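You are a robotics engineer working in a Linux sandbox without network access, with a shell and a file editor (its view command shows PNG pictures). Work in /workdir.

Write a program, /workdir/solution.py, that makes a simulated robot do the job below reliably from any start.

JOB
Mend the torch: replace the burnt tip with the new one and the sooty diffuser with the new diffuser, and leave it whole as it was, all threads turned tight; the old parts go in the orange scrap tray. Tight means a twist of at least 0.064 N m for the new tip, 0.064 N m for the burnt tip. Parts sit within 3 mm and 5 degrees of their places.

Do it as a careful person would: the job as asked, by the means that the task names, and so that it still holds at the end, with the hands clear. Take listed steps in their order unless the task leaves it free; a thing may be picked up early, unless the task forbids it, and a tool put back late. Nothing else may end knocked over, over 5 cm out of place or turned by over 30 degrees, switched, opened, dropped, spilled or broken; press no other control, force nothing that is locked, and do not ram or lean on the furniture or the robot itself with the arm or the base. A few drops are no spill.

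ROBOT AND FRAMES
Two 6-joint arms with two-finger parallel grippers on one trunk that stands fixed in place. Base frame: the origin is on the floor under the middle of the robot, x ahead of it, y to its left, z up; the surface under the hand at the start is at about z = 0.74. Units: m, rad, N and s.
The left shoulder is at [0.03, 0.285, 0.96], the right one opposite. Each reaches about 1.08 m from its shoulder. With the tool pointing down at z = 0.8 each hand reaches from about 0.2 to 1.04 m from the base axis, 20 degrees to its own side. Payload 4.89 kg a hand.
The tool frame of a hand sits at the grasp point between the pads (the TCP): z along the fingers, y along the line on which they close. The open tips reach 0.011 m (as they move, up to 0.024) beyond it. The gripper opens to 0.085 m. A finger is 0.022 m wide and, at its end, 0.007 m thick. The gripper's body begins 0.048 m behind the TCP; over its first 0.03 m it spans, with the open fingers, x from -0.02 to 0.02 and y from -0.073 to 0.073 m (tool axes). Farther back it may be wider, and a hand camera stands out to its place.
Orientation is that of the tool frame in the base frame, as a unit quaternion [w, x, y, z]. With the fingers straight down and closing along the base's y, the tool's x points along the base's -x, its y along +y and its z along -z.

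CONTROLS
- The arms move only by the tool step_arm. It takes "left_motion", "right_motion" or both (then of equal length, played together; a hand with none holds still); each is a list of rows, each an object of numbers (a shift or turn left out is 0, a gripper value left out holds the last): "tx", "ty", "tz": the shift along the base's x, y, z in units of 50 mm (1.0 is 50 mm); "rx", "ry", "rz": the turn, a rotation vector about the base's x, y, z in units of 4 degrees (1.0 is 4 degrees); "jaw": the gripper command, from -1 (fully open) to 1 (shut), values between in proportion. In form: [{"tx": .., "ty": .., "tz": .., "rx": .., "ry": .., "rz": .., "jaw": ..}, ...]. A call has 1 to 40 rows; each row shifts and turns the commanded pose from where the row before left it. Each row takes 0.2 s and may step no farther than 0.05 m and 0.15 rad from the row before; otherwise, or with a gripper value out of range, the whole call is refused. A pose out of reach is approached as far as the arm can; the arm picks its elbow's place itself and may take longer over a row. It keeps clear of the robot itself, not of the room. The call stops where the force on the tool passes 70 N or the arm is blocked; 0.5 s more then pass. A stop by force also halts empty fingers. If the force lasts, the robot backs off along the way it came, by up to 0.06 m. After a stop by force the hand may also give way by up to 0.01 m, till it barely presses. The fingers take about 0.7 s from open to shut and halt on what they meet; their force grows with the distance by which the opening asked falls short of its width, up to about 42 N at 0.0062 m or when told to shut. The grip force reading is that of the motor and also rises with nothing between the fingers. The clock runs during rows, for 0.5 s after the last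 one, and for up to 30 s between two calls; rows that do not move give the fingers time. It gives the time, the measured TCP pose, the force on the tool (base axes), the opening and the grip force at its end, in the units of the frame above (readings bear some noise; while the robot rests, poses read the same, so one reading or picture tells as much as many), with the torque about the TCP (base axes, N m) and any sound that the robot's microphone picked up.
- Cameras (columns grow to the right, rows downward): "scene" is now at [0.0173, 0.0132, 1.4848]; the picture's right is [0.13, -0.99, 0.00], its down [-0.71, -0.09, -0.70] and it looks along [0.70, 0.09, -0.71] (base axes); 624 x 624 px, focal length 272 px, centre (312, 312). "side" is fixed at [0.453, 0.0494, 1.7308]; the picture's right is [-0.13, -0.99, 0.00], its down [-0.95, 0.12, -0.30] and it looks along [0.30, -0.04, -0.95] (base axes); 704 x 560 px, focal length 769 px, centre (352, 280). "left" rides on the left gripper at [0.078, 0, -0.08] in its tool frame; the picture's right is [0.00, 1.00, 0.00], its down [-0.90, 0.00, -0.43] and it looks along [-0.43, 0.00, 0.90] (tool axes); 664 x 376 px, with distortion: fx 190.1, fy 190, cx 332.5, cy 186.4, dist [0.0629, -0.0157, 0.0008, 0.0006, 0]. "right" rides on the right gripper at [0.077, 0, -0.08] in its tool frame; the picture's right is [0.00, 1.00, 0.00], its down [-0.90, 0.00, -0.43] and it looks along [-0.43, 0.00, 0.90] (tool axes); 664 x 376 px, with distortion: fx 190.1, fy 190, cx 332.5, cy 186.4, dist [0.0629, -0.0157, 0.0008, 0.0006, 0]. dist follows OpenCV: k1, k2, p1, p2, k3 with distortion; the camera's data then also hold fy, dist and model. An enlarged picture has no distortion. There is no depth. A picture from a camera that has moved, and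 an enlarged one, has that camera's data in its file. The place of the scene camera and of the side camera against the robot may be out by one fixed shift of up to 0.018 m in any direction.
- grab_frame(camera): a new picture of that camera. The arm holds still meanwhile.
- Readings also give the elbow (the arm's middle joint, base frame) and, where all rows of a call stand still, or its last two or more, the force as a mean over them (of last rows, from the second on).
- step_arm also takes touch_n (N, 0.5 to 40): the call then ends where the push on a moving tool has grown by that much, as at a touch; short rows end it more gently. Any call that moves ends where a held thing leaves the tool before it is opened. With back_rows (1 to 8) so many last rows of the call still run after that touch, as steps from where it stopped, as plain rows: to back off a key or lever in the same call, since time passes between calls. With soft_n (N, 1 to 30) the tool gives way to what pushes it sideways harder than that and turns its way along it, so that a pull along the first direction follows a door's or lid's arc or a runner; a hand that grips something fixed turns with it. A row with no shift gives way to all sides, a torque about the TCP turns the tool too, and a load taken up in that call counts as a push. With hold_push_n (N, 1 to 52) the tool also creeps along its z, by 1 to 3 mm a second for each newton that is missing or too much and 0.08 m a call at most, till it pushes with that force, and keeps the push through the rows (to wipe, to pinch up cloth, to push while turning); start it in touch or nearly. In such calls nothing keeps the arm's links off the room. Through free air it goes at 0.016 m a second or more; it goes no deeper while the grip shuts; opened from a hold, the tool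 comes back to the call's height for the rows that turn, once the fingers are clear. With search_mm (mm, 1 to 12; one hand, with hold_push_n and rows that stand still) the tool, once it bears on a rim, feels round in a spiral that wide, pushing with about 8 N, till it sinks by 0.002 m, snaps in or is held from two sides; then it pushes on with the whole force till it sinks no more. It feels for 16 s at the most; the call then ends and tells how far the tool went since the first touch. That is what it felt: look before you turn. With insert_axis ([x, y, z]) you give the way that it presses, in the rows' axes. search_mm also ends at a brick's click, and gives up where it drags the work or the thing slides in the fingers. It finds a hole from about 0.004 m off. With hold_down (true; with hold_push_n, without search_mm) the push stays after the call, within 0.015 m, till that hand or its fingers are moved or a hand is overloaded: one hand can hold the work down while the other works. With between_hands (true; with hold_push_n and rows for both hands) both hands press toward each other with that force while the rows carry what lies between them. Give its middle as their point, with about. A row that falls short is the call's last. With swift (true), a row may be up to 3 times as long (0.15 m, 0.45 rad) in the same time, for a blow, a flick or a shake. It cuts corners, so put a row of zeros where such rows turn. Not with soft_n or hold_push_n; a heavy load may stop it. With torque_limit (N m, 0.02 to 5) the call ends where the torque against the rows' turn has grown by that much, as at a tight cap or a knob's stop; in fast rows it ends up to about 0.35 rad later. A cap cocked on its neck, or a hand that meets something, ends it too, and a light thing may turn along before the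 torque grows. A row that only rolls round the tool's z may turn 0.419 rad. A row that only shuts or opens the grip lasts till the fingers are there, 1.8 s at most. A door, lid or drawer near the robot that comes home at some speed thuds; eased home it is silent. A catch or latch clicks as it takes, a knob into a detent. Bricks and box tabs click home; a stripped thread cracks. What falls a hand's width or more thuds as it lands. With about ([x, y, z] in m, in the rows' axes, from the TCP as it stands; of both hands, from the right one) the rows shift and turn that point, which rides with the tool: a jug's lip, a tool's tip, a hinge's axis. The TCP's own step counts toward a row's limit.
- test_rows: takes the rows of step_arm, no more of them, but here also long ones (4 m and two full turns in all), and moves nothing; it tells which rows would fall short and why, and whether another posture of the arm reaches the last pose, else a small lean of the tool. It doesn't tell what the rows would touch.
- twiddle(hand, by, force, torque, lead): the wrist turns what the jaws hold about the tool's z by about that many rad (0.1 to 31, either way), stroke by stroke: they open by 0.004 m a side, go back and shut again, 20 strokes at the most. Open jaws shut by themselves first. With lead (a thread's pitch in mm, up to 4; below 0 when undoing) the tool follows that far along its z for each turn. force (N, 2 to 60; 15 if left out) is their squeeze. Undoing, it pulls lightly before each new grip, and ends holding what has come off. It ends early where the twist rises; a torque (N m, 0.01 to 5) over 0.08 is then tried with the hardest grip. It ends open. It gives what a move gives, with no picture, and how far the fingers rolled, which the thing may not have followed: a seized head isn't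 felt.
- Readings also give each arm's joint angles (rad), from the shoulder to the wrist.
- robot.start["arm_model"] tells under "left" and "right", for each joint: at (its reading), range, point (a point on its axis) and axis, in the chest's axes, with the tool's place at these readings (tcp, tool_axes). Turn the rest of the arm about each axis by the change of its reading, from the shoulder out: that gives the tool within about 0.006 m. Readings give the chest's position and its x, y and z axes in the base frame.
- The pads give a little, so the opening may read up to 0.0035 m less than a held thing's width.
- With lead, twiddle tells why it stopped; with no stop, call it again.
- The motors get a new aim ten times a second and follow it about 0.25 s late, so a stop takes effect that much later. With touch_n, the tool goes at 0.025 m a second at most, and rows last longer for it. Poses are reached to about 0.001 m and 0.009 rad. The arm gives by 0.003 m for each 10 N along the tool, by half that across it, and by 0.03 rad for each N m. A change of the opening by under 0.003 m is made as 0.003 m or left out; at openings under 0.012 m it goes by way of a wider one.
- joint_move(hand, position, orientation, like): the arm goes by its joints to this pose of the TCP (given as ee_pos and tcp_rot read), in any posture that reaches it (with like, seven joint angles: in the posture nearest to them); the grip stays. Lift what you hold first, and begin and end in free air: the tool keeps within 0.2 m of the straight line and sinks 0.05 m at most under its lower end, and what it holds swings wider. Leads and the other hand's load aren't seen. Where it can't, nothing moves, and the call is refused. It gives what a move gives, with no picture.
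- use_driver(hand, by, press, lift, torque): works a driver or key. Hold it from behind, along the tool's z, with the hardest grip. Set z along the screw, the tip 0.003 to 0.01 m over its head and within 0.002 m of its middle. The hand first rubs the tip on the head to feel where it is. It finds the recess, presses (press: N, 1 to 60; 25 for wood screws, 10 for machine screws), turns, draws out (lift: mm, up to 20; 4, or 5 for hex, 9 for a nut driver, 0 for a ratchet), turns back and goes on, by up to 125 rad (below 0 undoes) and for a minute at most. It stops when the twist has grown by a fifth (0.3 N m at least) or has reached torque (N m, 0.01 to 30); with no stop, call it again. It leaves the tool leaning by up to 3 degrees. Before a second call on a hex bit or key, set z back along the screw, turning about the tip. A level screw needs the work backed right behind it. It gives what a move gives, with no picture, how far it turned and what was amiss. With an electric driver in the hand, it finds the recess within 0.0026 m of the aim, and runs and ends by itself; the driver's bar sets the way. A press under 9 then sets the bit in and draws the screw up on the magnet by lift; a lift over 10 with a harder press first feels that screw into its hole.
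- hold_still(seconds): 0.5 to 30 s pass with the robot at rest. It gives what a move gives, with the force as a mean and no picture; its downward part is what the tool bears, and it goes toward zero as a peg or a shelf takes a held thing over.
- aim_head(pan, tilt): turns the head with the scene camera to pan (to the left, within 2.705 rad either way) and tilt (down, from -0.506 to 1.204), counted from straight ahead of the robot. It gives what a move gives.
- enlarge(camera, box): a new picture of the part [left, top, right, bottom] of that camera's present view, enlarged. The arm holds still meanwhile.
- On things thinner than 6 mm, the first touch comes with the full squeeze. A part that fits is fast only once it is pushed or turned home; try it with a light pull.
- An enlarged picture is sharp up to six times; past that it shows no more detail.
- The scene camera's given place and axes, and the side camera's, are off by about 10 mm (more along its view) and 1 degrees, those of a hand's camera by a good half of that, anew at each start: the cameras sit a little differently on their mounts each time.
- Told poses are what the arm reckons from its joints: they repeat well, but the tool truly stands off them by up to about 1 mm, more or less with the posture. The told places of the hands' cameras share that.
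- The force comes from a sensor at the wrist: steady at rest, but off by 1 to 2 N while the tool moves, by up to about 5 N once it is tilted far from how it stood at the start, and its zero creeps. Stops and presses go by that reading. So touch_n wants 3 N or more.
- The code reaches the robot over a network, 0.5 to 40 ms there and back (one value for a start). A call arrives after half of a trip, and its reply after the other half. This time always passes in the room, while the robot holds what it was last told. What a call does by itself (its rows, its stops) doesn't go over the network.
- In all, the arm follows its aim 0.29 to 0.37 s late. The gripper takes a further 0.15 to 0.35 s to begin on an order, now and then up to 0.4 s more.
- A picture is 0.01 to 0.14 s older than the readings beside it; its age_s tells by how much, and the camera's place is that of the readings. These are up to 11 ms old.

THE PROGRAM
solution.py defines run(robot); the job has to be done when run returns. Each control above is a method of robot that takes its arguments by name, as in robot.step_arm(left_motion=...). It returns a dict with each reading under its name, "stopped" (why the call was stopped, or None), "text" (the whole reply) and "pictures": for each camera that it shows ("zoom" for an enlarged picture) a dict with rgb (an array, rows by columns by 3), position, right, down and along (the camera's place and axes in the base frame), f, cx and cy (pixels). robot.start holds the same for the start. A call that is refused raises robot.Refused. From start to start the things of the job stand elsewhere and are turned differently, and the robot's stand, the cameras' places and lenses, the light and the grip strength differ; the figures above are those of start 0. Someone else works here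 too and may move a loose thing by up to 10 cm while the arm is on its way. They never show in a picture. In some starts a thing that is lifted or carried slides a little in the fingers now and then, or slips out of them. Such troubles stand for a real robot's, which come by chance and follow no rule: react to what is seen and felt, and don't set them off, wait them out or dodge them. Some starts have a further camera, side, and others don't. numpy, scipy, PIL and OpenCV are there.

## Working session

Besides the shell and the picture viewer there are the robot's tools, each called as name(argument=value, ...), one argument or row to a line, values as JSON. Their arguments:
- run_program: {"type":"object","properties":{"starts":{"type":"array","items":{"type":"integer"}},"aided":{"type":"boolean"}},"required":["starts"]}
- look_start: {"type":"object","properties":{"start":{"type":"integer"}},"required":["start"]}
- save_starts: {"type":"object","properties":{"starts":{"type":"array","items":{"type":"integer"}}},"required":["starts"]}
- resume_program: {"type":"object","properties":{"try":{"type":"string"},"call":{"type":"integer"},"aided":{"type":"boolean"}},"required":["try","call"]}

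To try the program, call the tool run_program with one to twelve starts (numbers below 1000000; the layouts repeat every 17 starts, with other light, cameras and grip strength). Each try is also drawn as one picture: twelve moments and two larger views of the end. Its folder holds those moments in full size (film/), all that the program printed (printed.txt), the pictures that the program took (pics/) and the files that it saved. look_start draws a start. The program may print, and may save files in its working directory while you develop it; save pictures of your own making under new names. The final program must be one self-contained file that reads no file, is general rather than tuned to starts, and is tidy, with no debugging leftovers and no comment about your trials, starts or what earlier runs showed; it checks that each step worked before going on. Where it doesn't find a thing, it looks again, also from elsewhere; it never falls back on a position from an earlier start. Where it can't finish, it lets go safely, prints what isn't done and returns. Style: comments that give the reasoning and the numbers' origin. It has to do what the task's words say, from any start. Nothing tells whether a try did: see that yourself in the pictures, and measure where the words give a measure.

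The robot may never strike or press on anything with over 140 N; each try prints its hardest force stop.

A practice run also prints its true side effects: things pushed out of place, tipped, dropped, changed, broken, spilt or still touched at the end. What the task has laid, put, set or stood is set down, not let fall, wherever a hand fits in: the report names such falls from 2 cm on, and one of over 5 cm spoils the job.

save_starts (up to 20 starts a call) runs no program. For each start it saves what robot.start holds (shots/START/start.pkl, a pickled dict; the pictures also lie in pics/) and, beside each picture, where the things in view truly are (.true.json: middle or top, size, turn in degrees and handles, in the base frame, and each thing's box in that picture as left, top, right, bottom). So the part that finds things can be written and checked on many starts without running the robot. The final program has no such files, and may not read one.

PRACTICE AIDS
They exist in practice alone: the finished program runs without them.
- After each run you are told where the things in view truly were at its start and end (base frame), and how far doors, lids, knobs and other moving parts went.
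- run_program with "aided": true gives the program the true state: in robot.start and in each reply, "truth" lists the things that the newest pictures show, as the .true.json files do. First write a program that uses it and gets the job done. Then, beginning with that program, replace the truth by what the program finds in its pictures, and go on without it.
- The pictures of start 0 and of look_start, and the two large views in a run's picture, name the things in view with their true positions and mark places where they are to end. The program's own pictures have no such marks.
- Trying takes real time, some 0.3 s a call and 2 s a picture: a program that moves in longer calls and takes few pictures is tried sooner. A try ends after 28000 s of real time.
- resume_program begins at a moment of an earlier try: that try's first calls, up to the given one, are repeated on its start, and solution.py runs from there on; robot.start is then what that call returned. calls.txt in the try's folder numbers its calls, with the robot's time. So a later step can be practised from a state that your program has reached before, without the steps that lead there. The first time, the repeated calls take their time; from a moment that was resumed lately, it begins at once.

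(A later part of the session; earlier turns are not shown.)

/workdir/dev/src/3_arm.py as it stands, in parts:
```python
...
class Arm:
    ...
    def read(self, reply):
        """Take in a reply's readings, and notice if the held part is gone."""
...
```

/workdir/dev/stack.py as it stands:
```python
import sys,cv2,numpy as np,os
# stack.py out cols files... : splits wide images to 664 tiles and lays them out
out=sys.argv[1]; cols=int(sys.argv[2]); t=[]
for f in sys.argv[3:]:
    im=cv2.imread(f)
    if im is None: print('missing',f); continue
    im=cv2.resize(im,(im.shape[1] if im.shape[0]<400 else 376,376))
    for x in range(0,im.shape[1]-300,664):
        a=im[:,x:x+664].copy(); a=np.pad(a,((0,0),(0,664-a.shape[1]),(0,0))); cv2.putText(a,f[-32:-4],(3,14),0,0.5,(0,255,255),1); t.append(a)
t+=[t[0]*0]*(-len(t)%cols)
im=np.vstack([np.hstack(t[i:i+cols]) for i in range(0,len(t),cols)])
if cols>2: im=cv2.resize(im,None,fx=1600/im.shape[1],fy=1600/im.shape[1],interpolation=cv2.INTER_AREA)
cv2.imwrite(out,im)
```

run_program(
  starts=[102,103,104,105,106,107,108,109,110,111,112,113],
)

```text
start 102: the program ran to its end; ended at 651 s after 214 calls; force stops 0; side effects: none; picture: runs/013_start102/film.png
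truly, at the start (base frame, m): new diffuser middle [0.767, -0.212, 0.751], turned -21.0 degrees; new tip middle [0.734, -0.06, 0.758], turned 47.0 degrees; torch nozzle middle [0.784, 0.0, 0.861], turned -90.0 degrees; burnt tip middle [0.784, 0.0, 0.875], turned -90.0 degrees; orange scrap tray top [0.652, 0.236, 0.744], turned -69.0 degrees; orange scrap tray middle [0.652, 0.236, 0.755], turned -69.0 degrees
truly, at the end (base frame, m): new diffuser middle [0.784, 0.0, 0.852], turned -6.0 degrees; new tip middle [0.784, 0.0, 0.875], turned 50.0 degrees; torch nozzle middle [0.784, 0.0, 0.861], turned -87.0 degrees; burnt tip middle [0.648, 0.254, 0.762], turned -75.0 degrees; sooty diffuser middle [0.662, 0.217, 0.755], turned -55.0 degrees; orange scrap tray top [0.652, 0.237, 0.744], turned -69.0 degrees
The new tip bore a twist of 0.15 N m.
The torch is mended and the old parts are in the tray.
sim 651 s, cpu 14 s, calls 214

start 103: the program ran to its end; ended at 1513 s after 722 calls; force stops 0; side effects: none; picture: runs/013_start103/film.png
truly, at the start (base frame, m): new diffuser middle [0.714, -0.258, 0.751], turned 155.0 degrees; new tip middle [0.926, -0.299, 0.758], turned -30.0 degrees; torch nozzle middle [0.784, -0.1, 0.861], turned -90.0 degrees; burnt tip middle [0.784, -0.1, 0.875], turned -90.0 degrees; orange scrap tray top [0.722, 0.103, 0.744], turned -67.0 degrees
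truly, at the end (base frame, m): new diffuser middle [0.56, -0.104, 0.751], turned 175.0 degrees; new tip middle [0.926, -0.299, 0.758], turned -30.0 degrees; torch nozzle middle [0.599, -0.147, 0.776], turned -90.0 degrees; burnt tip middle [0.717, 0.121, 0.762], turned -73.0 degrees; sooty diffuser middle [0.731, 0.083, 0.755], turned -76.0 degrees; orange scrap tray top [0.722, 0.103, 0.744], turned -67.0 degrees
Stopped: the new diffuser slipped out of the fingers.  Not done: slip the new diffuser on; screw the new tip in; press the nozzle on.
sim 1513 s, cpu 46 s, calls 722
[ 581.0 #228] SETBACK the new diffuser does not sit straight in the fingers 
[ 806.9 #349] SETBACK the new diffuser does not sit straight in the fingers 
[1026.3 #465] SETBACK the new diffuser does not sit straight in the fingers 
[1244.8 #581] SETBACK the new diffuser does not sit straight in the fingers 
[1471.6 #703] SETBACK the new diffuser does not sit straight in the fingers 
[1503.1 #719] SETBACK the new diffuser slipped out of the fingers

start 104: the program ran to its end; ended at 664 s after 219 calls; force stops 0; side effects: none; picture: runs/013_start104/film.png
truly, at the start (base frame, m): new diffuser middle [0.717, -0.062, 0.751], turned -27.0 degrees; new tip middle [0.925, -0.21, 0.758], turned -43.0 degrees; torch nozzle middle [0.834, -0.05, 0.861], turned -90.0 degrees; burnt tip middle [0.834, -0.05, 0.875], turned -90.0 degrees; orange scrap tray top [0.67, 0.119, 0.744], turned -73.0 degrees; orange scrap tray middle [0.67, 0.119, 0.755], turned -73.0 degrees
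truly, at the end (base frame, m): new diffuser middle [0.834, -0.05, 0.852], turned -28.0 degrees; new tip middle [0.834, -0.05, 0.875], turned -31.0 degrees; torch nozzle middle [0.834, -0.05, 0.861], turned -89.0 degrees; burnt tip middle [0.667, 0.137, 0.762], turned -61.0 degrees; sooty diffuser middle [0.676, 0.098, 0.755], turned -60.0 degrees; orange scrap tray top [0.67, 0.119, 0.744], turned -73.0 degrees
The new tip bore a twist of 0.17 N m.
The torch is mended and the old parts are in the tray.
sim 664 s, cpu 16 s, calls 219

start 105: the program ran to its end; ended at 657 s after 206 calls; force stops 0; side effects: none; picture: runs/013_start105/film.png
truly, at the start (base frame, m): new diffuser middle [0.675, -0.276, 0.751], turned 24.0 degrees; new tip middle [0.923, -0.318, 0.758], turned 158.0 degrees; torch nozzle middle [0.784, -0.05, 0.861], turned -90.0 degrees; burnt tip middle [0.784, -0.05, 0.875], turned -90.0 degrees; orange scrap tray top [0.689, 0.178, 0.744], turned -57.0 degrees; orange scrap tray middle [0.689, 0.178, 0.755], turned -57.0 degrees
truly, at the end (base frame, m): new diffuser middle [0.784, -0.05, 0.852], turned 40.0 degrees; new tip middle [0.784, -0.05, 0.875], turned 177.0 degrees; torch nozzle middle [0.784, -0.05, 0.861], turned -89.0 degrees; burnt tip middle [0.682, 0.196, 0.762], turned -72.0 degrees; sooty diffuser middle [0.702, 0.162, 0.755], turned -74.0 degrees; orange scrap tray top [0.689, 0.178, 0.744], turned -57.0 degrees
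The new tip bore a twist of 0.14 N m.
The torch is mended and the old parts are in the tray.
sim 658 s, cpu 15 s, calls 206

start 106: the program ran to its end; ended at 790 s after 272 calls; force stops 0; side effects: none; picture: runs/013_start106/film.png
truly, at the start (base frame, m): new diffuser middle [0.631, -0.097, 0.751], turned 1.0 degrees; new tip middle [0.799, -0.186, 0.758], turned -56.0 degrees; torch nozzle middle [0.684, -0.05, 0.861], turned -90.0 degrees; burnt tip middle [0.684, -0.05, 0.875], turned -90.0 degrees; orange scrap tray top [0.66, 0.23, 0.744], turned -50.0 degrees; orange scrap tray middle [0.66, 0.23, 0.755], turned -50.0 degrees
truly, at the end (base frame, m): new diffuser middle [0.684, -0.05, 0.852], turned 3.0 degrees; new tip middle [0.684, -0.05, 0.875], turned -43.0 degrees; torch nozzle middle [0.684, -0.05, 0.861], turned -124.0 degrees; burnt tip middle [0.651, 0.246, 0.762], turned -76.0 degrees; sooty diffuser middle [0.675, 0.214, 0.755], turned -72.0 degrees; orange scrap tray top [0.66, 0.23, 0.744], turned -50.0 degrees
The new tip bore a twist of 0.14 N m.
The torch is mended and the old parts are in the tray.
sim 790 s, cpu 19 s, calls 272
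[ 115.0 #54] SETBACK the nozzle slipped out of the fingers 
[ 602.6 #195] SETBACK the nozzle has moved 
[ 654.7 #218] SETBACK the nozzle slipped out of the fingers

start 107: the program ran to its end; ended at 1277 s after 469 calls; force stops 0; side effects: none; picture: runs/013_start107/film.png
truly, at the start (base frame, m): new diffuser middle [0.708, -0.169, 0.751], turned -29.0 degrees; new tip middle [0.822, -0.117, 0.758], turned 30.0 degrees; torch nozzle middle [0.834, 0.0, 0.861], turned -90.0 degrees; burnt tip middle [0.834, 0.0, 0.875], turned -90.0 degrees; sooty diffuser middle [0.834, 0.0, 0.852], turned -90.0 degrees; orange scrap tray top [0.737, 0.174, 0.744], turned -121.0 degrees; orange scrap tray middle [0.737, 0.174, 0.755], turned -121.0 degrees
truly, at the end (base frame, m): new diffuser middle [0.834, 0.0, 0.852], turned -20.0 degrees; new tip middle [0.834, 0.0, 0.875], turned 37.0 degrees; torch nozzle middle [0.834, 0.0, 0.861], turned -87.0 degrees; burnt tip middle [0.727, 0.156, 0.762], turned -80.0 degrees; sooty diffuser middle [0.738, 0.173, 0.755], turned -75.0 degrees; orange scrap tray top [0.737, 0.174, 0.744], turned -121.0 degrees
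The new tip bore a twist of 0.16 N m.
The torch is mended and the old parts are in the tray.
sim 1277 s, cpu 43 s, calls 469
[ 505.5 #173] SETBACK the sooty diffuser is nowhere in sight 
[ 650.1 #235] SETBACK the sooty diffuser is nowhere in sight 
[ 787.4 #293] SETBACK the sooty diffuser is nowhere in sight 
[ 939.4 #356] SETBACK the sooty diffuser is nowhere in sight

start 108: the program ran to its end; ended at 640 s after 204 calls; force stops 0; side effects: none; picture: runs/013_start108/film.png
truly, at the start (base frame, m): new diffuser middle [0.686, -0.258, 0.751], turned -171.0 degrees; new tip middle [0.796, -0.296, 0.758], turned 80.0 degrees; torch nozzle middle [0.834, -0.1, 0.861], turned -90.0 degrees; burnt tip middle [0.834, -0.1, 0.875], turned -90.0 degrees; orange scrap tray top [0.789, 0.095, 0.744], turned -70.0 degrees; orange scrap tray middle [0.789, 0.095, 0.755], turned -70.0 degrees
truly, at the end (base frame, m): new diffuser middle [0.834, -0.1, 0.852], turned -159.0 degrees; new tip middle [0.834, -0.1, 0.875], turned 94.0 degrees; torch nozzle middle [0.834, -0.1, 0.861], turned -91.0 degrees; burnt tip middle [0.786, 0.113, 0.762], turned -76.0 degrees; sooty diffuser middle [0.798, 0.075, 0.755], turned -79.0 degrees; orange scrap tray top [0.789, 0.095, 0.744], turned -70.0 degrees
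The new tip bore a twist of 0.14 N m.
The torch is mended and the old parts are in the tray.
sim 640 s, cpu 13 s, calls 204

start 109: the program ran to its end; ended at 716 s after 246 calls; force stops 0; side effects: none; picture: runs/013_start109/film.png
truly, at the start (base frame, m): new diffuser middle [0.807, -0.136, 0.751], turned -172.0 degrees; new tip middle [0.675, -0.105, 0.758], turned -107.0 degrees; torch nozzle middle [0.784, -0.05, 0.861], turned -90.0 degrees; burnt tip middle [0.784, -0.05, 0.875], turned -90.0 degrees; orange scrap tray top [0.682, 0.174, 0.744], turned -109.0 degrees; orange scrap tray middle [0.682, 0.174, 0.755], turned -109.0 degrees
truly, at the end (base frame, m): new diffuser middle [0.784, -0.049, 0.852], turned 164.0 degrees; new tip middle [0.784, -0.05, 0.875], turned -105.0 degrees; torch nozzle middle [0.784, -0.05, 0.861], turned -88.0 degrees; burnt tip middle [0.69, 0.193, 0.762], turned -71.0 degrees; sooty diffuser middle [0.678, 0.157, 0.755], turned -73.0 degrees; orange scrap tray top [0.683, 0.174, 0.744], turned -109.0 degrees
The new tip bore a twist of 0.12 N m.
The torch is mended and the old parts are in the tray.
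sim 716 s, cpu 18 s, calls 246

start 110: the program ran to its end; ended at 702 s after 231 calls; force stops 0; side effects: none; picture: runs/013_start110/film.png
truly, at the start (base frame, m): new diffuser middle [0.623, -0.231, 0.751], turned -22.0 degrees; new tip middle [0.691, -0.297, 0.746], turned -71.0 degrees; torch nozzle middle [0.684, -0.05, 0.861], turned -90.0 degrees; burnt tip middle [0.684, -0.05, 0.875], turned -90.0 degrees; orange scrap tray top [0.628, 0.165, 0.744], turned -52.0 degrees; orange scrap tray middle [0.628, 0.165, 0.755], turned -52.0 degrees
truly, at the end (base frame, m): new diffuser middle [0.684, -0.05, 0.852], turned -7.0 degrees; new tip middle [0.684, -0.05, 0.875], turned -18.0 degrees; torch nozzle middle [0.684, -0.05, 0.861], turned -88.0 degrees; burnt tip middle [0.617, 0.181, 0.762], turned -75.0 degrees; sooty diffuser middle [0.642, 0.149, 0.755], turned -74.0 degrees; orange scrap tray top [0.628, 0.165, 0.744], turned -52.0 degrees
The new tip bore a twist of 0.17 N m.
The torch is mended and the old parts are in the tray.
sim 702 s, cpu 15 s, calls 231

start 111: the program ran to its end; ended at 663 s after 212 calls; force stops 0; side effects: none; picture: runs/013_start111/film.png
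truly, at the start (base frame, m): new diffuser middle [0.686, 0.036, 0.751], turned 132.0 degrees; new tip middle [0.686, -0.16, 0.758], turned -47.0 degrees; torch nozzle middle [0.784, 0.0, 0.861], turned -90.0 degrees; burnt tip middle [0.784, 0.0, 0.875], turned -90.0 degrees; orange scrap tray top [0.639, 0.214, 0.744], turned -63.0 degrees; orange scrap tray middle [0.639, 0.214, 0.755], turned -63.0 degrees
truly, at the end (base frame, m): new diffuser middle [0.784, 0.0, 0.852], turned 126.0 degrees; new tip middle [0.784, 0.0, 0.875], turned -37.0 degrees; torch nozzle middle [0.784, 0.0, 0.861], turned -88.0 degrees; burnt tip middle [0.631, 0.232, 0.762], turned -74.0 degrees; sooty diffuser middle [0.649, 0.196, 0.755], turned -71.0 degrees; orange scrap tray top [0.639, 0.214, 0.744], turned -63.0 degrees
The new tip bore a twist of 0.14 N m.
The torch is mended and the old parts are in the tray.
sim 663 s, cpu 14 s, calls 212

start 112: the program ran to its end; ended at 648 s after 211 calls; force stops 0; side effects: none; picture: runs/013_start112/film.png
truly, at the start (base frame, m): new diffuser middle [0.792, -0.146, 0.751], turned -32.0 degrees; new tip middle [0.892, -0.149, 0.758], turned 95.0 degrees; torch nozzle middle [0.834, -0.05, 0.861], turned -90.0 degrees; burnt tip middle [0.834, -0.05, 0.875], turned -90.0 degrees; orange scrap tray top [0.737, 0.088, 0.744], turned -114.0 degrees
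truly, at the end (base frame, m): new diffuser middle [0.834, -0.05, 0.852], turned -28.0 degrees; new tip middle [0.834, -0.05, 0.875], turned 102.0 degrees; torch nozzle middle [0.834, -0.05, 0.861], turned -89.0 degrees; burnt tip middle [0.748, 0.106, 0.762], turned -79.0 degrees; sooty diffuser middle [0.732, 0.07, 0.755], turned -79.0 degrees; orange scrap tray top [0.737, 0.088, 0.744], turned -114.0 degrees
The new tip bore a twist of 0.15 N m.
The torch is mended and the old parts are in the tray.
sim 648 s, cpu 14 s, calls 211

start 113: the program ran to its end; ended at 641 s after 210 calls; force stops 0; side effects: none; picture: runs/013_start113/film.png
truly, at the start (base frame, m): new diffuser middle [0.677, -0.071, 0.751], turned -160.0 degrees; new tip middle [0.814, -0.115, 0.758], turned 131.0 degrees; torch nozzle middle [0.784, -0.05, 0.861], turned -90.0 degrees; burnt tip middle [0.784, -0.05, 0.875], turned -90.0 degrees; orange scrap tray top [0.701, 0.142, 0.744], turned -85.0 degrees; orange scrap tray middle [0.701, 0.142, 0.755], turned -85.0 degrees
truly, at the end (base frame, m): new diffuser middle [0.784, -0.05, 0.852], turned -161.0 degrees; new tip middle [0.784, -0.05, 0.875], turned 166.0 degrees; torch nozzle middle [0.784, -0.05, 0.861], turned -89.0 degrees; burnt tip middle [0.702, 0.162, 0.762], turned -74.0 degrees; sooty diffuser middle [0.704, 0.123, 0.755], turned -76.0 degrees; orange scrap tray top [0.701, 0.142, 0.744], turned -85.0 degrees
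The new tip bore a twist of 0.13 N m.
The torch is mended and the old parts are in the tray.
sim 641 s, cpu 14 s, calls 210
```

```bash
cd /workdir; grep -h "straight\|inhand\|INHAND" runs/013_start103/log.txt | head -24 | sed -E 's/([0-9]\.[0-9]{2})[0-9]+/\1/g; s/ +/ /g' | cut -c1-220; ls runs/013_start103/*inhand* | head -4; python3 dev/stack.py /tmp/a.jpg 2 $(ls runs/013_start103/*inhand* | head -4) $(ls runs/013_start109/*inhand* | head -2)
```

```text
[ 89.0 #42] straight 0.61 0.88 askew 0.61 0.89 [-0.07 0.03 0.10] [ 0.00 -0.00 1. ]
[ 132.8 #62] straight 0.69 0.86 askew 0.74 0.81 [-0.22 0.27 -0.58] [ 0.01 -0.02 0.99]
[ 319.2 #90] straight 0.13 0.69 askew 0.13 0.70 [-0.01 -0.07 -0.64] [-0.01 0.00 0.99]
[ 329.7 #94] straight 0.81 0.72 askew 0.81 0.74 [-0.06 0.09 -0.33 ] [0.00 0.00 0.99]
[ 391.5 #127] straight 0.35 0.43 askew 0.35 0.51 [-1.61 0.52 2.35] [0.24 0.03 0.96]
[ 391.5 #127] FIT 14 inhand new diffuser [ 0.78 -0.09 0.90] axis [ 0. -0.00 1. ] score 0.35 sharp 0.43 moved [0. 0.8 8.1] [-0. 0. 0.]
[ 391.5 #127] INHAND new diffuser exp [-0.38 -0. 18.49] [ 0.00 0.00 -1. ] seen [-0.39 0.79 18.42] [ 0.00 0.00 -1. ] foot diff [-0.01 0.78 -0.07]
[ 432.6 #149] straight 0.34 0.41 askew 0.33 0.53 [-1.43 0.48 1.92] [0.28 0.03 0.95]
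[ 432.6 #149] FIT 17 inhand new diffuser [ 0.78 -0.09 0.90] axis [-0.00 -0.00 1. ] score 0.34 sharp 0.41 moved [0. 0.7 7.9] [-0. 0. 0.]
[ 432.6 #149] INHAND new diffuser exp [-0.24 0. 18.49] [ 0.00 0.00 -1. ] seen [-0.25 0.72 18.62] [ 0.00 0.00 -1. ] foot diff [-0.01 0.72 0.12]
[ 473.1 #171] straight 0.36 0.42 askew 0.36 0.49 [-1.24 0.61 1.79] [0.25 0.03 0.96 ]
[ 473.1 #171] FIT 20 inhand new diffuser [ 0.78 -0.09 0.90] axis [-0.00 0.00 1. ] score 0.36 sharp 0.42 moved [0. 0.9 4.2] [-0. 0. 0.]
[ 473.1 #171] INHAND new diffuser exp [ 0.34 -0. 19.10] [ 0.00 -0.00 -1. ] seen [ 0.33 0.85 18.90] [ 0.00 0.00 -1. ] foot diff [-0.01 0.80 -0.19]
[ 514.1 #193] straight 0.34 0.41 askew 0.33 0.51 [-1.28 0.68 2.08] [0.24 0.03 0.96]
[ 514.1 #193] FIT 23 inhand new diffuser [ 0.78 -0.09 0.90] axis [-0.00 -0.00 1. ] score 0.34 sharp 0.41 moved [0. 0.9 4.6] [0. 0. 0.]
[ 514.1 #193] INHAND new diffuser exp [-0.50 -0. 18.69] [ 0.00 0.00 -1. ] seen [-0.53 0.91 18.05] [ 0.00 -0. -1. ] foot diff [-0.02 0.92 -0.64 ]
[ 555.2 #215] straight 0.35 0.41 askew 0.33 0.52 [-0.81 0.56 0.95] [0.28 0.03 0.95]
[ 555.2 #215] FIT 26 inhand new diffuser [ 0.78 -0.09 0.90] axis [-0.00 0.00 1. ] score 0.35 sharp 0.41 moved [0. 0.8 7.6] [-0. 0. 0.]
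[ 555.2 #215] INHAND new diffuser exp [-0.08 -0. 18.6 ] [ 0. 0. -1.] seen [-0.10 0.75 19.03] [-0.00 0.00 -1. ] foot diff [-0.02 0.75 0.43]
[ 581.0 #228] SETBACK the new diffuser does not sit straight in the fingers 
[ 613.3 #245] straight 0.35 0.41 askew 0.36 0.53 [-1.65 0.48 2.35] [0.25 0.03 0.96]
[ 613.3 #245] FIT 30 inhand new diffuser [ 0.78 -0.09 0.90] axis [-0.00 -0.00 1. ] score 0.35 sharp 0.41 moved [0. 0.8 7.9] [-0. 0. 0.]
[ 613.3 #245] INHAND new diffuser exp [ 0.25 0. 19.30] [ 0.00 0.00 -1. ] seen [ 0.22 0.79 19.36] [ 0.00 0.00 -1. ] foot diff [-0.03 0.82 0.06 ]
[ 655.7 #268] straight 0.34 0.42 askew 0.35 0.51 [-1.75 0.50 2.02 ] [0.26 0.03 0.96]
runs/013_start103/fit14_inhand.jpg
runs/013_start103/fit17_inhand.jpg
runs/013_start103/fit20_inhand.jpg
runs/013_start103/fit23_inhand.jpg
```

View /tmp/a.jpg

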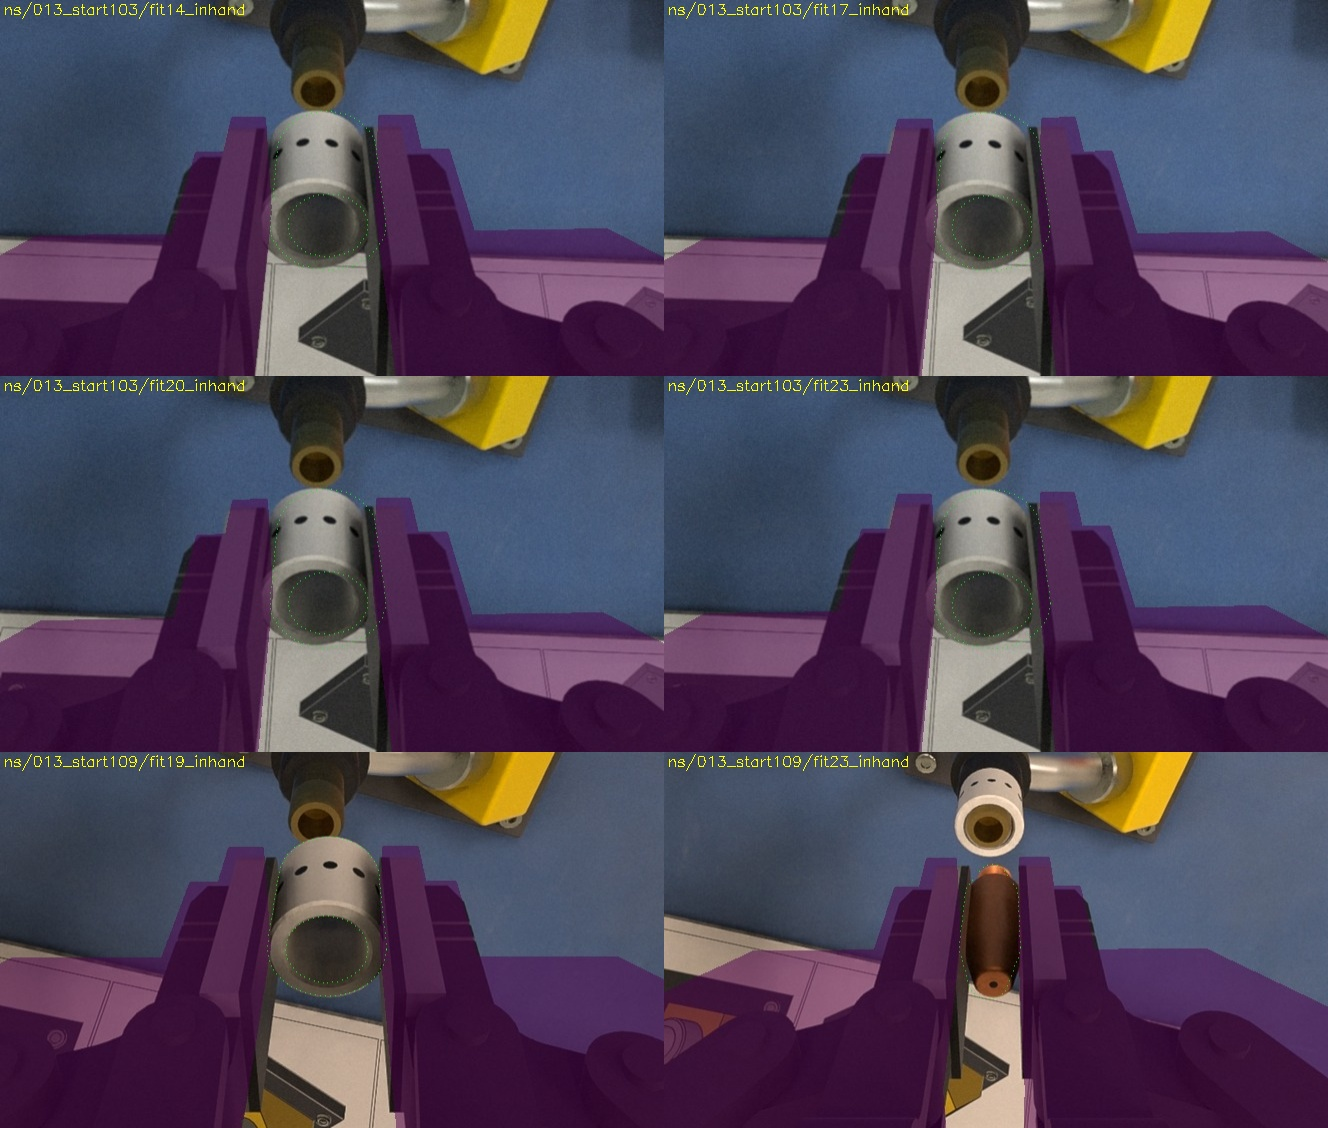

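```bash
cd /workdir; cat dev/lib.py; ls runs/013_start107/pics | head -8; ls runs/013_start107/pics | wc -l; df -h /workdir | tail -1; grep -v "   \. " runs/013_start107/log.txt | awk -F'[#\\]]' '$2>=85 && $2<=176' | sed -E 's/([0-9]\.[0-9]{3})[0-9]+/\1/g; s/ +/ /g' | cut -c1-200
```

```text
import pickle,sys,time,json,glob,re,os
exec(''.join(open('/workdir/dev/src/'+f).read() for f in ('1_shapes.py','0_dev.py','2_vision.py','3_arm.py','4_bench.py')))
np.set_printoptions(precision=4,suppress=True,linewidth=200)
def log(*a): print(*a)
def load(path,cam=None):
    d=json.load(open(path[:-4]+'.json')); d=dict(d); d['rgb']=cv2.imread(path)[:,:,::-1]
    if cam is None:
        cam=Camera(); m=re.findall(r'mount \[(.*?)\] \[(.*?)\]',open(os.path.dirname(path)+'/../log.txt').read())
        if m: cam.mount=np.r_[np.array(m[0][0].split(),float)*1e-3,np.array(m[0][1].split(),float)*DEG]
        try: View(d,cam)
        except Setback: cam.table_colour=load(sorted(glob.glob(os.path.dirname(path)+'/*zoom.png'))[1]).camera.table_colour
    return View(d,cam)
000_left.json
000_left.png
000_right.json
000_right.png
000_scene.json
000_scene.png
000_side.json
000_side.png
362
/dev/vda        252G  2.5G   79G   4% /
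[ 305.1 #86] TRAY [0.737 0.172 0.738] 59
[ 305.1 #86] FIND burnt tip [0.727 0.156 0.761]
[ 308.6 #88] locate burnt tip [0.727 0.156 0.761] [0.9 0.9 0.57 0.4 0.29 0.24 0.22 0.21 0.21 0.23 0.27 0.36 0.53 0.89 0.57 0.39 0.29 0.24 0.21 0.21 0.21 0.23 0.27 0.35 0.53 0.89]
[ 312.4 #90] locate burnt tip [0.727 0.156 0.761] [0.87 0.86 0.28 0.35 0.51 0.86 0.59 0.42 0.3 0.24 0.23 0.22 0.23 0.24 0.28 0.35 0.51 0.85 0.59 0.41 0.3 0.24 0.22 0.22 0.23 0.24]
[ 312.4 #90] FIT 8 locate burnt tip [0.726 0.156 0.761] axis [0. 0. 1.] score 0.87 sharp 0.91 moved [-1.1 0.4 -0.2] [0. 0. 0.]
[ 312.4 #90] STEP put the sooty diffuser in the tray
[ 314.7 #92] TRAY [0.738 0.173 0.738] 59
[ 314.7 #92] FIND sooty diffuser [0.833 0.000 0.850]
[ 323.0 #96] straight 0.21 0.67 askew 0.22 0.68 [ 0.079 0.041 -0.640] [-0.012 0.009 0.999]
[ 323.0 #96] FIT 9 ontorch sooty diffuser [0.833 0.000 0.850] axis [-0.001 -0.001 1. ] score 0.21 sharp 0.67 moved [ 0.1 0. -0.6] [-0. -0.1 0. ]
[ 333.5 #100] straight 0.78 0.71 askew 0.78 0.72 [ 0.221 -0.017 -0.629] [0.011 0.012 0.999]
[ 333.5 #100] FIT 10 ontorch sooty diffuser [0.833 0.000 0.85 ] axis [-0.001 0.001 1. ] score 0.78 sharp 0.71 moved [ 0.2 -0. -12.7] [-0.1 0.1 0. ]
[ 348.9 #108] TRAY [0.738 0.172 0.738] 58
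[ 348.9 #108] PUT sooty diffuser [0.738 0.172 0.773] [32.607 0.245]
[ 365.7 #117] TRAY [0.737 0.173 0.738] 59
[ 365.7 #117] FIND sooty diffuser [0.737 0.173 0.753 ]
[ 370.4 #119] locate sooty diffuser [0.737 0.173 0.753 ] [0.41 0.41 0.43 0.39 0.4 0.41 0.42 0.41 0.43 0.42 0.43 0.45 0.46]
[ 376.2 #121] locate sooty diffuser [0.737 0.173 0.753 ] [0.41 0.39 0.41 0.42 0.37 0.35 0.37 0.39 0.38 0.39 0.38 0.37 0.36]
[ 376.2 #121] FIT 11 locate sooty diffuser [0.737 0.171 0.738] axis [0. 0. 1.] score -0.01 sharp 0.29 moved [ 0. -1.3 -15.6] [0. 0. 0.]
[ 378.9 #123] sightings [array([ 0.827, -0.126, 0.746]), array([0.737, 0.166, 0.746])]
[ 383.1 #125] locate sooty diffuser [ 0.827 -0.126 0.746] [0.46 0.41 0.39 0.43 0.48 0.55 0.53 0.49 0.53 0.53 0.48 0.39 0.39]
[ 386.9 #127] locate sooty diffuser [ 0.827 -0.126 0.746] [0.5 0.53 0.53 0.5 0.52 0.52 0.49 0.44 0.45 0.45 0.43 0.47 0.48]
[ 386.9 #127] FIT 12 locate sooty diffuser [ 0.824 -0.118 0.757] axis [0. 0. 1.] score 0.43 sharp 0.22 moved [-3.2 7.8 7.7] [0. 0. 0.]
[ 393.0 #129] locate sooty diffuser [0.737 0.166 0.746] [0.26 0.33 0.32 0.31 0.27 0.26 0.31 0.34 0.36 0.37 0.36 0.35 0.36]
[ 400.0 #131] locate sooty diffuser [0.737 0.166 0.746] [0.81 0.48 0.55 0.58 0.6 0.63 0.67 0.64 0.58 0.53 0.49 0.57 0.49]
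[ 400.0 #131] FIT 13 locate sooty diffuser [0.717 0.180 0.775] axis [ 0.365 0.931 -0.004] score 0.38 sharp 0.22 moved [-23.1 23.2 8.1] [6.4 0.2 0. ]
[ 406.8 #133] sightings [array([0.732, 0.139, 0.746]), array([ 0.817, -0.112, 0.746])]
[ 413.2 #135] locate sooty diffuser [0.732 0.139 0.746] [0.24 0.26 0.26 0.23 0.23 0.27 0.26 0.2 0.19 0.17 0.19 0.2 0.25]
[ 418.9 #137] locate sooty diffuser [ 0.817 -0.112 0.746] [0.48 0.45 0.43 0.48 0.49 0.52 0.51 0.49 0.52 0.51 0.47 0.43 0.44]
[ 423.3 #139] locate sooty diffuser [ 0.817 -0.112 0.746] [0.49 0.53 0.51 0.48 0.43 0.44 0.45 0.43 0.48 0.49 0.53 0.52 0.5 ]
[ 423.3 #139] FIT 14 locate sooty diffuser [ 0.824 -0.121 0.754] axis [0. 0. 1.] score 0.48 sharp 0.22 moved [ 7. -9.2 4.6] [0. 0. 0.]
[ 426.8 #141] sightings [array([ 0.825, -0.13 , 0.746]), array([0.738, 0.162, 0.746])]
[ 433.9 #143] locate sooty diffuser [ 0.825 -0.13 0.746] [0.47 0.39 0.44 0.48 0.55 0.54 0.49 0.53 0.54 0.49 0.4 0.39 0.41]
[ 437.7 #145] locate sooty diffuser [ 0.825 -0.13 0.746] [0.5 0.53 0.5 0.52 0.52 0.49 0.44 0.45 0.45 0.42 0.47 0.48 0.53]
[ 437.7 #145] FIT 15 locate sooty diffuser [ 0.823 -0.119 0.756] axis [0. 0. 1.] score 0.43 sharp 0.21 moved [-1.6 10.8 7.1] [0. 0. 0.]
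[ 442.3 #147] locate sooty diffuser [0.738 0.162 0.746] [0.73 0.54 0.57 0.61 0.63 0.61 0.55 0.5 0.46 0.48 0.48 0.49 0.49]
[ 450.6 #149] locate sooty diffuser [0.738 0.162 0.746] [0.25 0.28 0.29 0.3 0.24 0.23 0.28 0.34 0.36 0.39 0.38 0.34 0.31]
[ 450.6 #149] FIT 16 locate sooty diffuser [0.723 0.187 0.779 ] axis [0.651 0.759 0.02 ] score 0.34 sharp 0.19 moved [-26.3 28.5 7.2] [-4.4 -1.1 0. ]
[ 455.7 #151] sightings [array([ 0.829, -0.117, 0.746]), array([0.797, 0.210, 0.746]), array([0.739, 0.170, 0.746])]
[ 459.2 #153] locate sooty diffuser [0.797 0.210 0.746] [0.48 0.47 0.46 0.46 0.45 0.44 0.41 0.42 0.4 0.41 0.44 0.45 0.46]
[ 463.0 #155] locate sooty diffuser [0.797 0.210 0.746] [0.49 0.45 0.46 0.47 0.51 0.53 0.49 0.45 0.43 0.44 0.46 0.49 0.45]
[ 463.0 #155] FIT 17 locate sooty diffuser [0.798 0.208 0.756 ] axis [0. 0. 1.] score 0.45 sharp 0.15 moved [ 0.3 -1.3 2.3] [0. 0. 0.]
[ 468.6 #157] sightings [array([ 0.816 , -0.104, 0.746])]
[ 475.7 #159] locate sooty diffuser [ 0.816 -0.104 0.746] [0.49 0.5 0.48 0.42 0.42 0.45 0.43 0.48 0.49 0.52 0.51 0.5 0.52]
[ 479.5 #161] locate sooty diffuser [ 0.816 -0.104 0.746] [0.49 0.53 0.52 0.52 0.53 0.51 0.48 0.42 0.43 0.45 0.44 0.48 0.49]
[ 479.5 #161] FIT 18 locate sooty diffuser [ 0.820 -0.120 0.758] axis [0. 0. 1.] score 0.42 sharp 0.21 moved [ 4.1 -16.2 8.6] [0. 0. 0.]
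[ 482.7 #163] sightings [array([ 0.828, -0.102 , 0.746])]
[ 486.2 #165] sightings [array([ 0.821, -0.116 , 0.746])]
[ 489.9 #167] sightings [array([0.744, 0.165, 0.746])]
[ 493.6 #169] sightings [array([0.699, 0.195, 0.746])]
[ 501.7 #171] locate sooty diffuser [0.699 0.195 0.746] [0.32 0.34 0.35 0.38 0.37 0.39 0.39 0.38 0.36 0.33 0.33 0.34 0.31]
[ 505.5 #173] locate sooty diffuser [0.699 0.195 0.746] [0.3 0.32 0.34 0.37 0.39 0.39 0.34 0.33 0.32 0.32 0.34 0.35 0.33]
[ 505.5 #173] FIT 19 locate sooty diffuser [0.711 0.200 0.749] axis [ 0.843 0.537 -0.001] score 0.29 sharp 0.11 moved [-0.7 -2.2 12.6] [-2.5 0.1 0. ]
[ 505.5 #173] SETBACK the sooty diffuser is nowhere in sight 
```

```bash
cd /workdir; grep -h "table " runs/013_*/log.txt | cut -c1-120; dev/lg 013_start107 18 24;  ls runs/013_start107/pics | sed -n 9,20p; cat > /tmp/t.py <<'EOF'
exec(open('/workdir/dev/lib.py').read())
R='/workdir/runs/013_start107/'
ims=[cv2.imread(R+f) for f in ('fit09_ontorch.jpg','fit11_locate.jpg','fit13_locate.jpg')]
cv2.imwrite('/tmp/a.jpg',np.vstack(ims))
EOF
python3 /tmp/t.py
```

```text
[  55.7 #23] table 0.7399 mount [-1.3498 -3.2008 -4.9398] [-0.3225  0.3028  0.1919]
[  56.0 #23] table 0.7401 mount [1.4629 0.032  1.5844] [-0.4322  0.3866  0.708 ]
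[  55.8 #23] table 0.74 mount [11.512  -4.27   -0.0624] [-0.2852 -0.3347  0.0085]
[  56.4 #23] table 0.74 mount [6.7662 2.1165 4.5833] [-0.4022 -0.0698 -0.7765]
[  55.2 #23] table 0.7397 mount [-0.649  -5.6752 -6.1093] [-0.03    0.2614 -0.1657]
[  56.3 #23] table 0.7388 mount [ 3.8457  3.5412 -8.4927] [ 0.4808 -0.5225 -0.1136]
[  55.6 #23] table 0.74 mount [-1.915  -2.3462 -5.2948] [ 0.2339 -0.0425 -0.1194]
[  55.3 #23] table 0.7409 mount [2.3478 5.2381 5.8084] [-0.0571 -0.3291  0.1301]
[  55.2 #23] table 0.7397 mount [2.4487 2.7056 8.5772] [-0.2936  0.5053  0.4941]
[  55.7 #23] table 0.7412 mount [ -0.1345  -1.5259 -10.3103] [-0.4144 -0.0765  0.3047]
[  55.8 #23] table 0.7396 mount [-3.3517  2.3071  1.6021] [-0.5468 -0.5386  0.3228]
[  55.0 #23] table 0.7399 mount [-2.4724  1.4896 -3.3275] [-0.6405  0.4967 -0.4985]
[47.8 #18] . r [0.7754 0.0406 0.9725] yaw 23 tilt -0.1 err [-0.5 -0.5 0.5] 0.3 w 85.3 F [-0. 0.2 -0.3] Tz -0.01 q7 0.01 
[47.8 #19] FIT 1 cal nozzle [0.833 0.0006 0.8563] axis [0. 0. 1.] score 0.54 sharp 0.83 moved [4.5 -4.2 -4.7] [0. 0. 0.]
[49.7 #20] . r [0.8328 -0.0005 0.9312] yaw 20 tilt 0.1 err [-0.2 -1.1 0.5] 0.3 w 85.3 F [-0.1 0.3 -0.3] Tz 0.0 q7 0.00 
[51.6 #21] . r [0.8327 -0.0004 0.9312] yaw 20 tilt 0.1 err [-0.3 -1. 0.5] 0.3 w 13.9 F [-0.5 0.6 -0.3] Tz 0.0 q7 0.00 
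[55.0 #22] . r [0.8328 -0.0004 0.9202] yaw 20 tilt 0.1 err [-0.2 -1. 13.5] 0.3 w 13.9 F [0.3 -0.4 0.3] Tz 0.0 q7 0.00 stopped in row 14 (right hand): TOUCH
[56.3 #23] . r [0.8325 -0.0004 0.935 ] yaw 20 tilt 0.2 err [-0.5 -1. -0.2] 0.3 w 13.9 F [-0.3 -0. -0.2] Tz -0.02 q7 0.00 
[56.3 #23] FIT 2 cal2 nozzle [0.833 0.0006 0.8598] axis [0. 0. 1.] score 0.54 sharp 0.82 moved [0. 0. 0.] [0. 0. 0.]
[56.3 #23] table 0.7388 mount [3.8457 3.5412 -8.4927] [0.4808 -0.5225 -0.1136]
[58.2 #24] . r [0.7743 -0.018 0.9591] yaw 20 tilt 0.1 err [-0.8 -0.5 0.3] 0.3 w 13.9 F [-0.4 0.1 -0.4] Tz 0.0 q7 -0.00 
005_zoom.json
005_zoom.png
008_zoom.json
008_zoom.png
010_zoom.json
010_zoom.png
013_zoom.json
013_zoom.png
017_zoom.json
017_zoom.png
020_zoom.json
020_zoom.png
```

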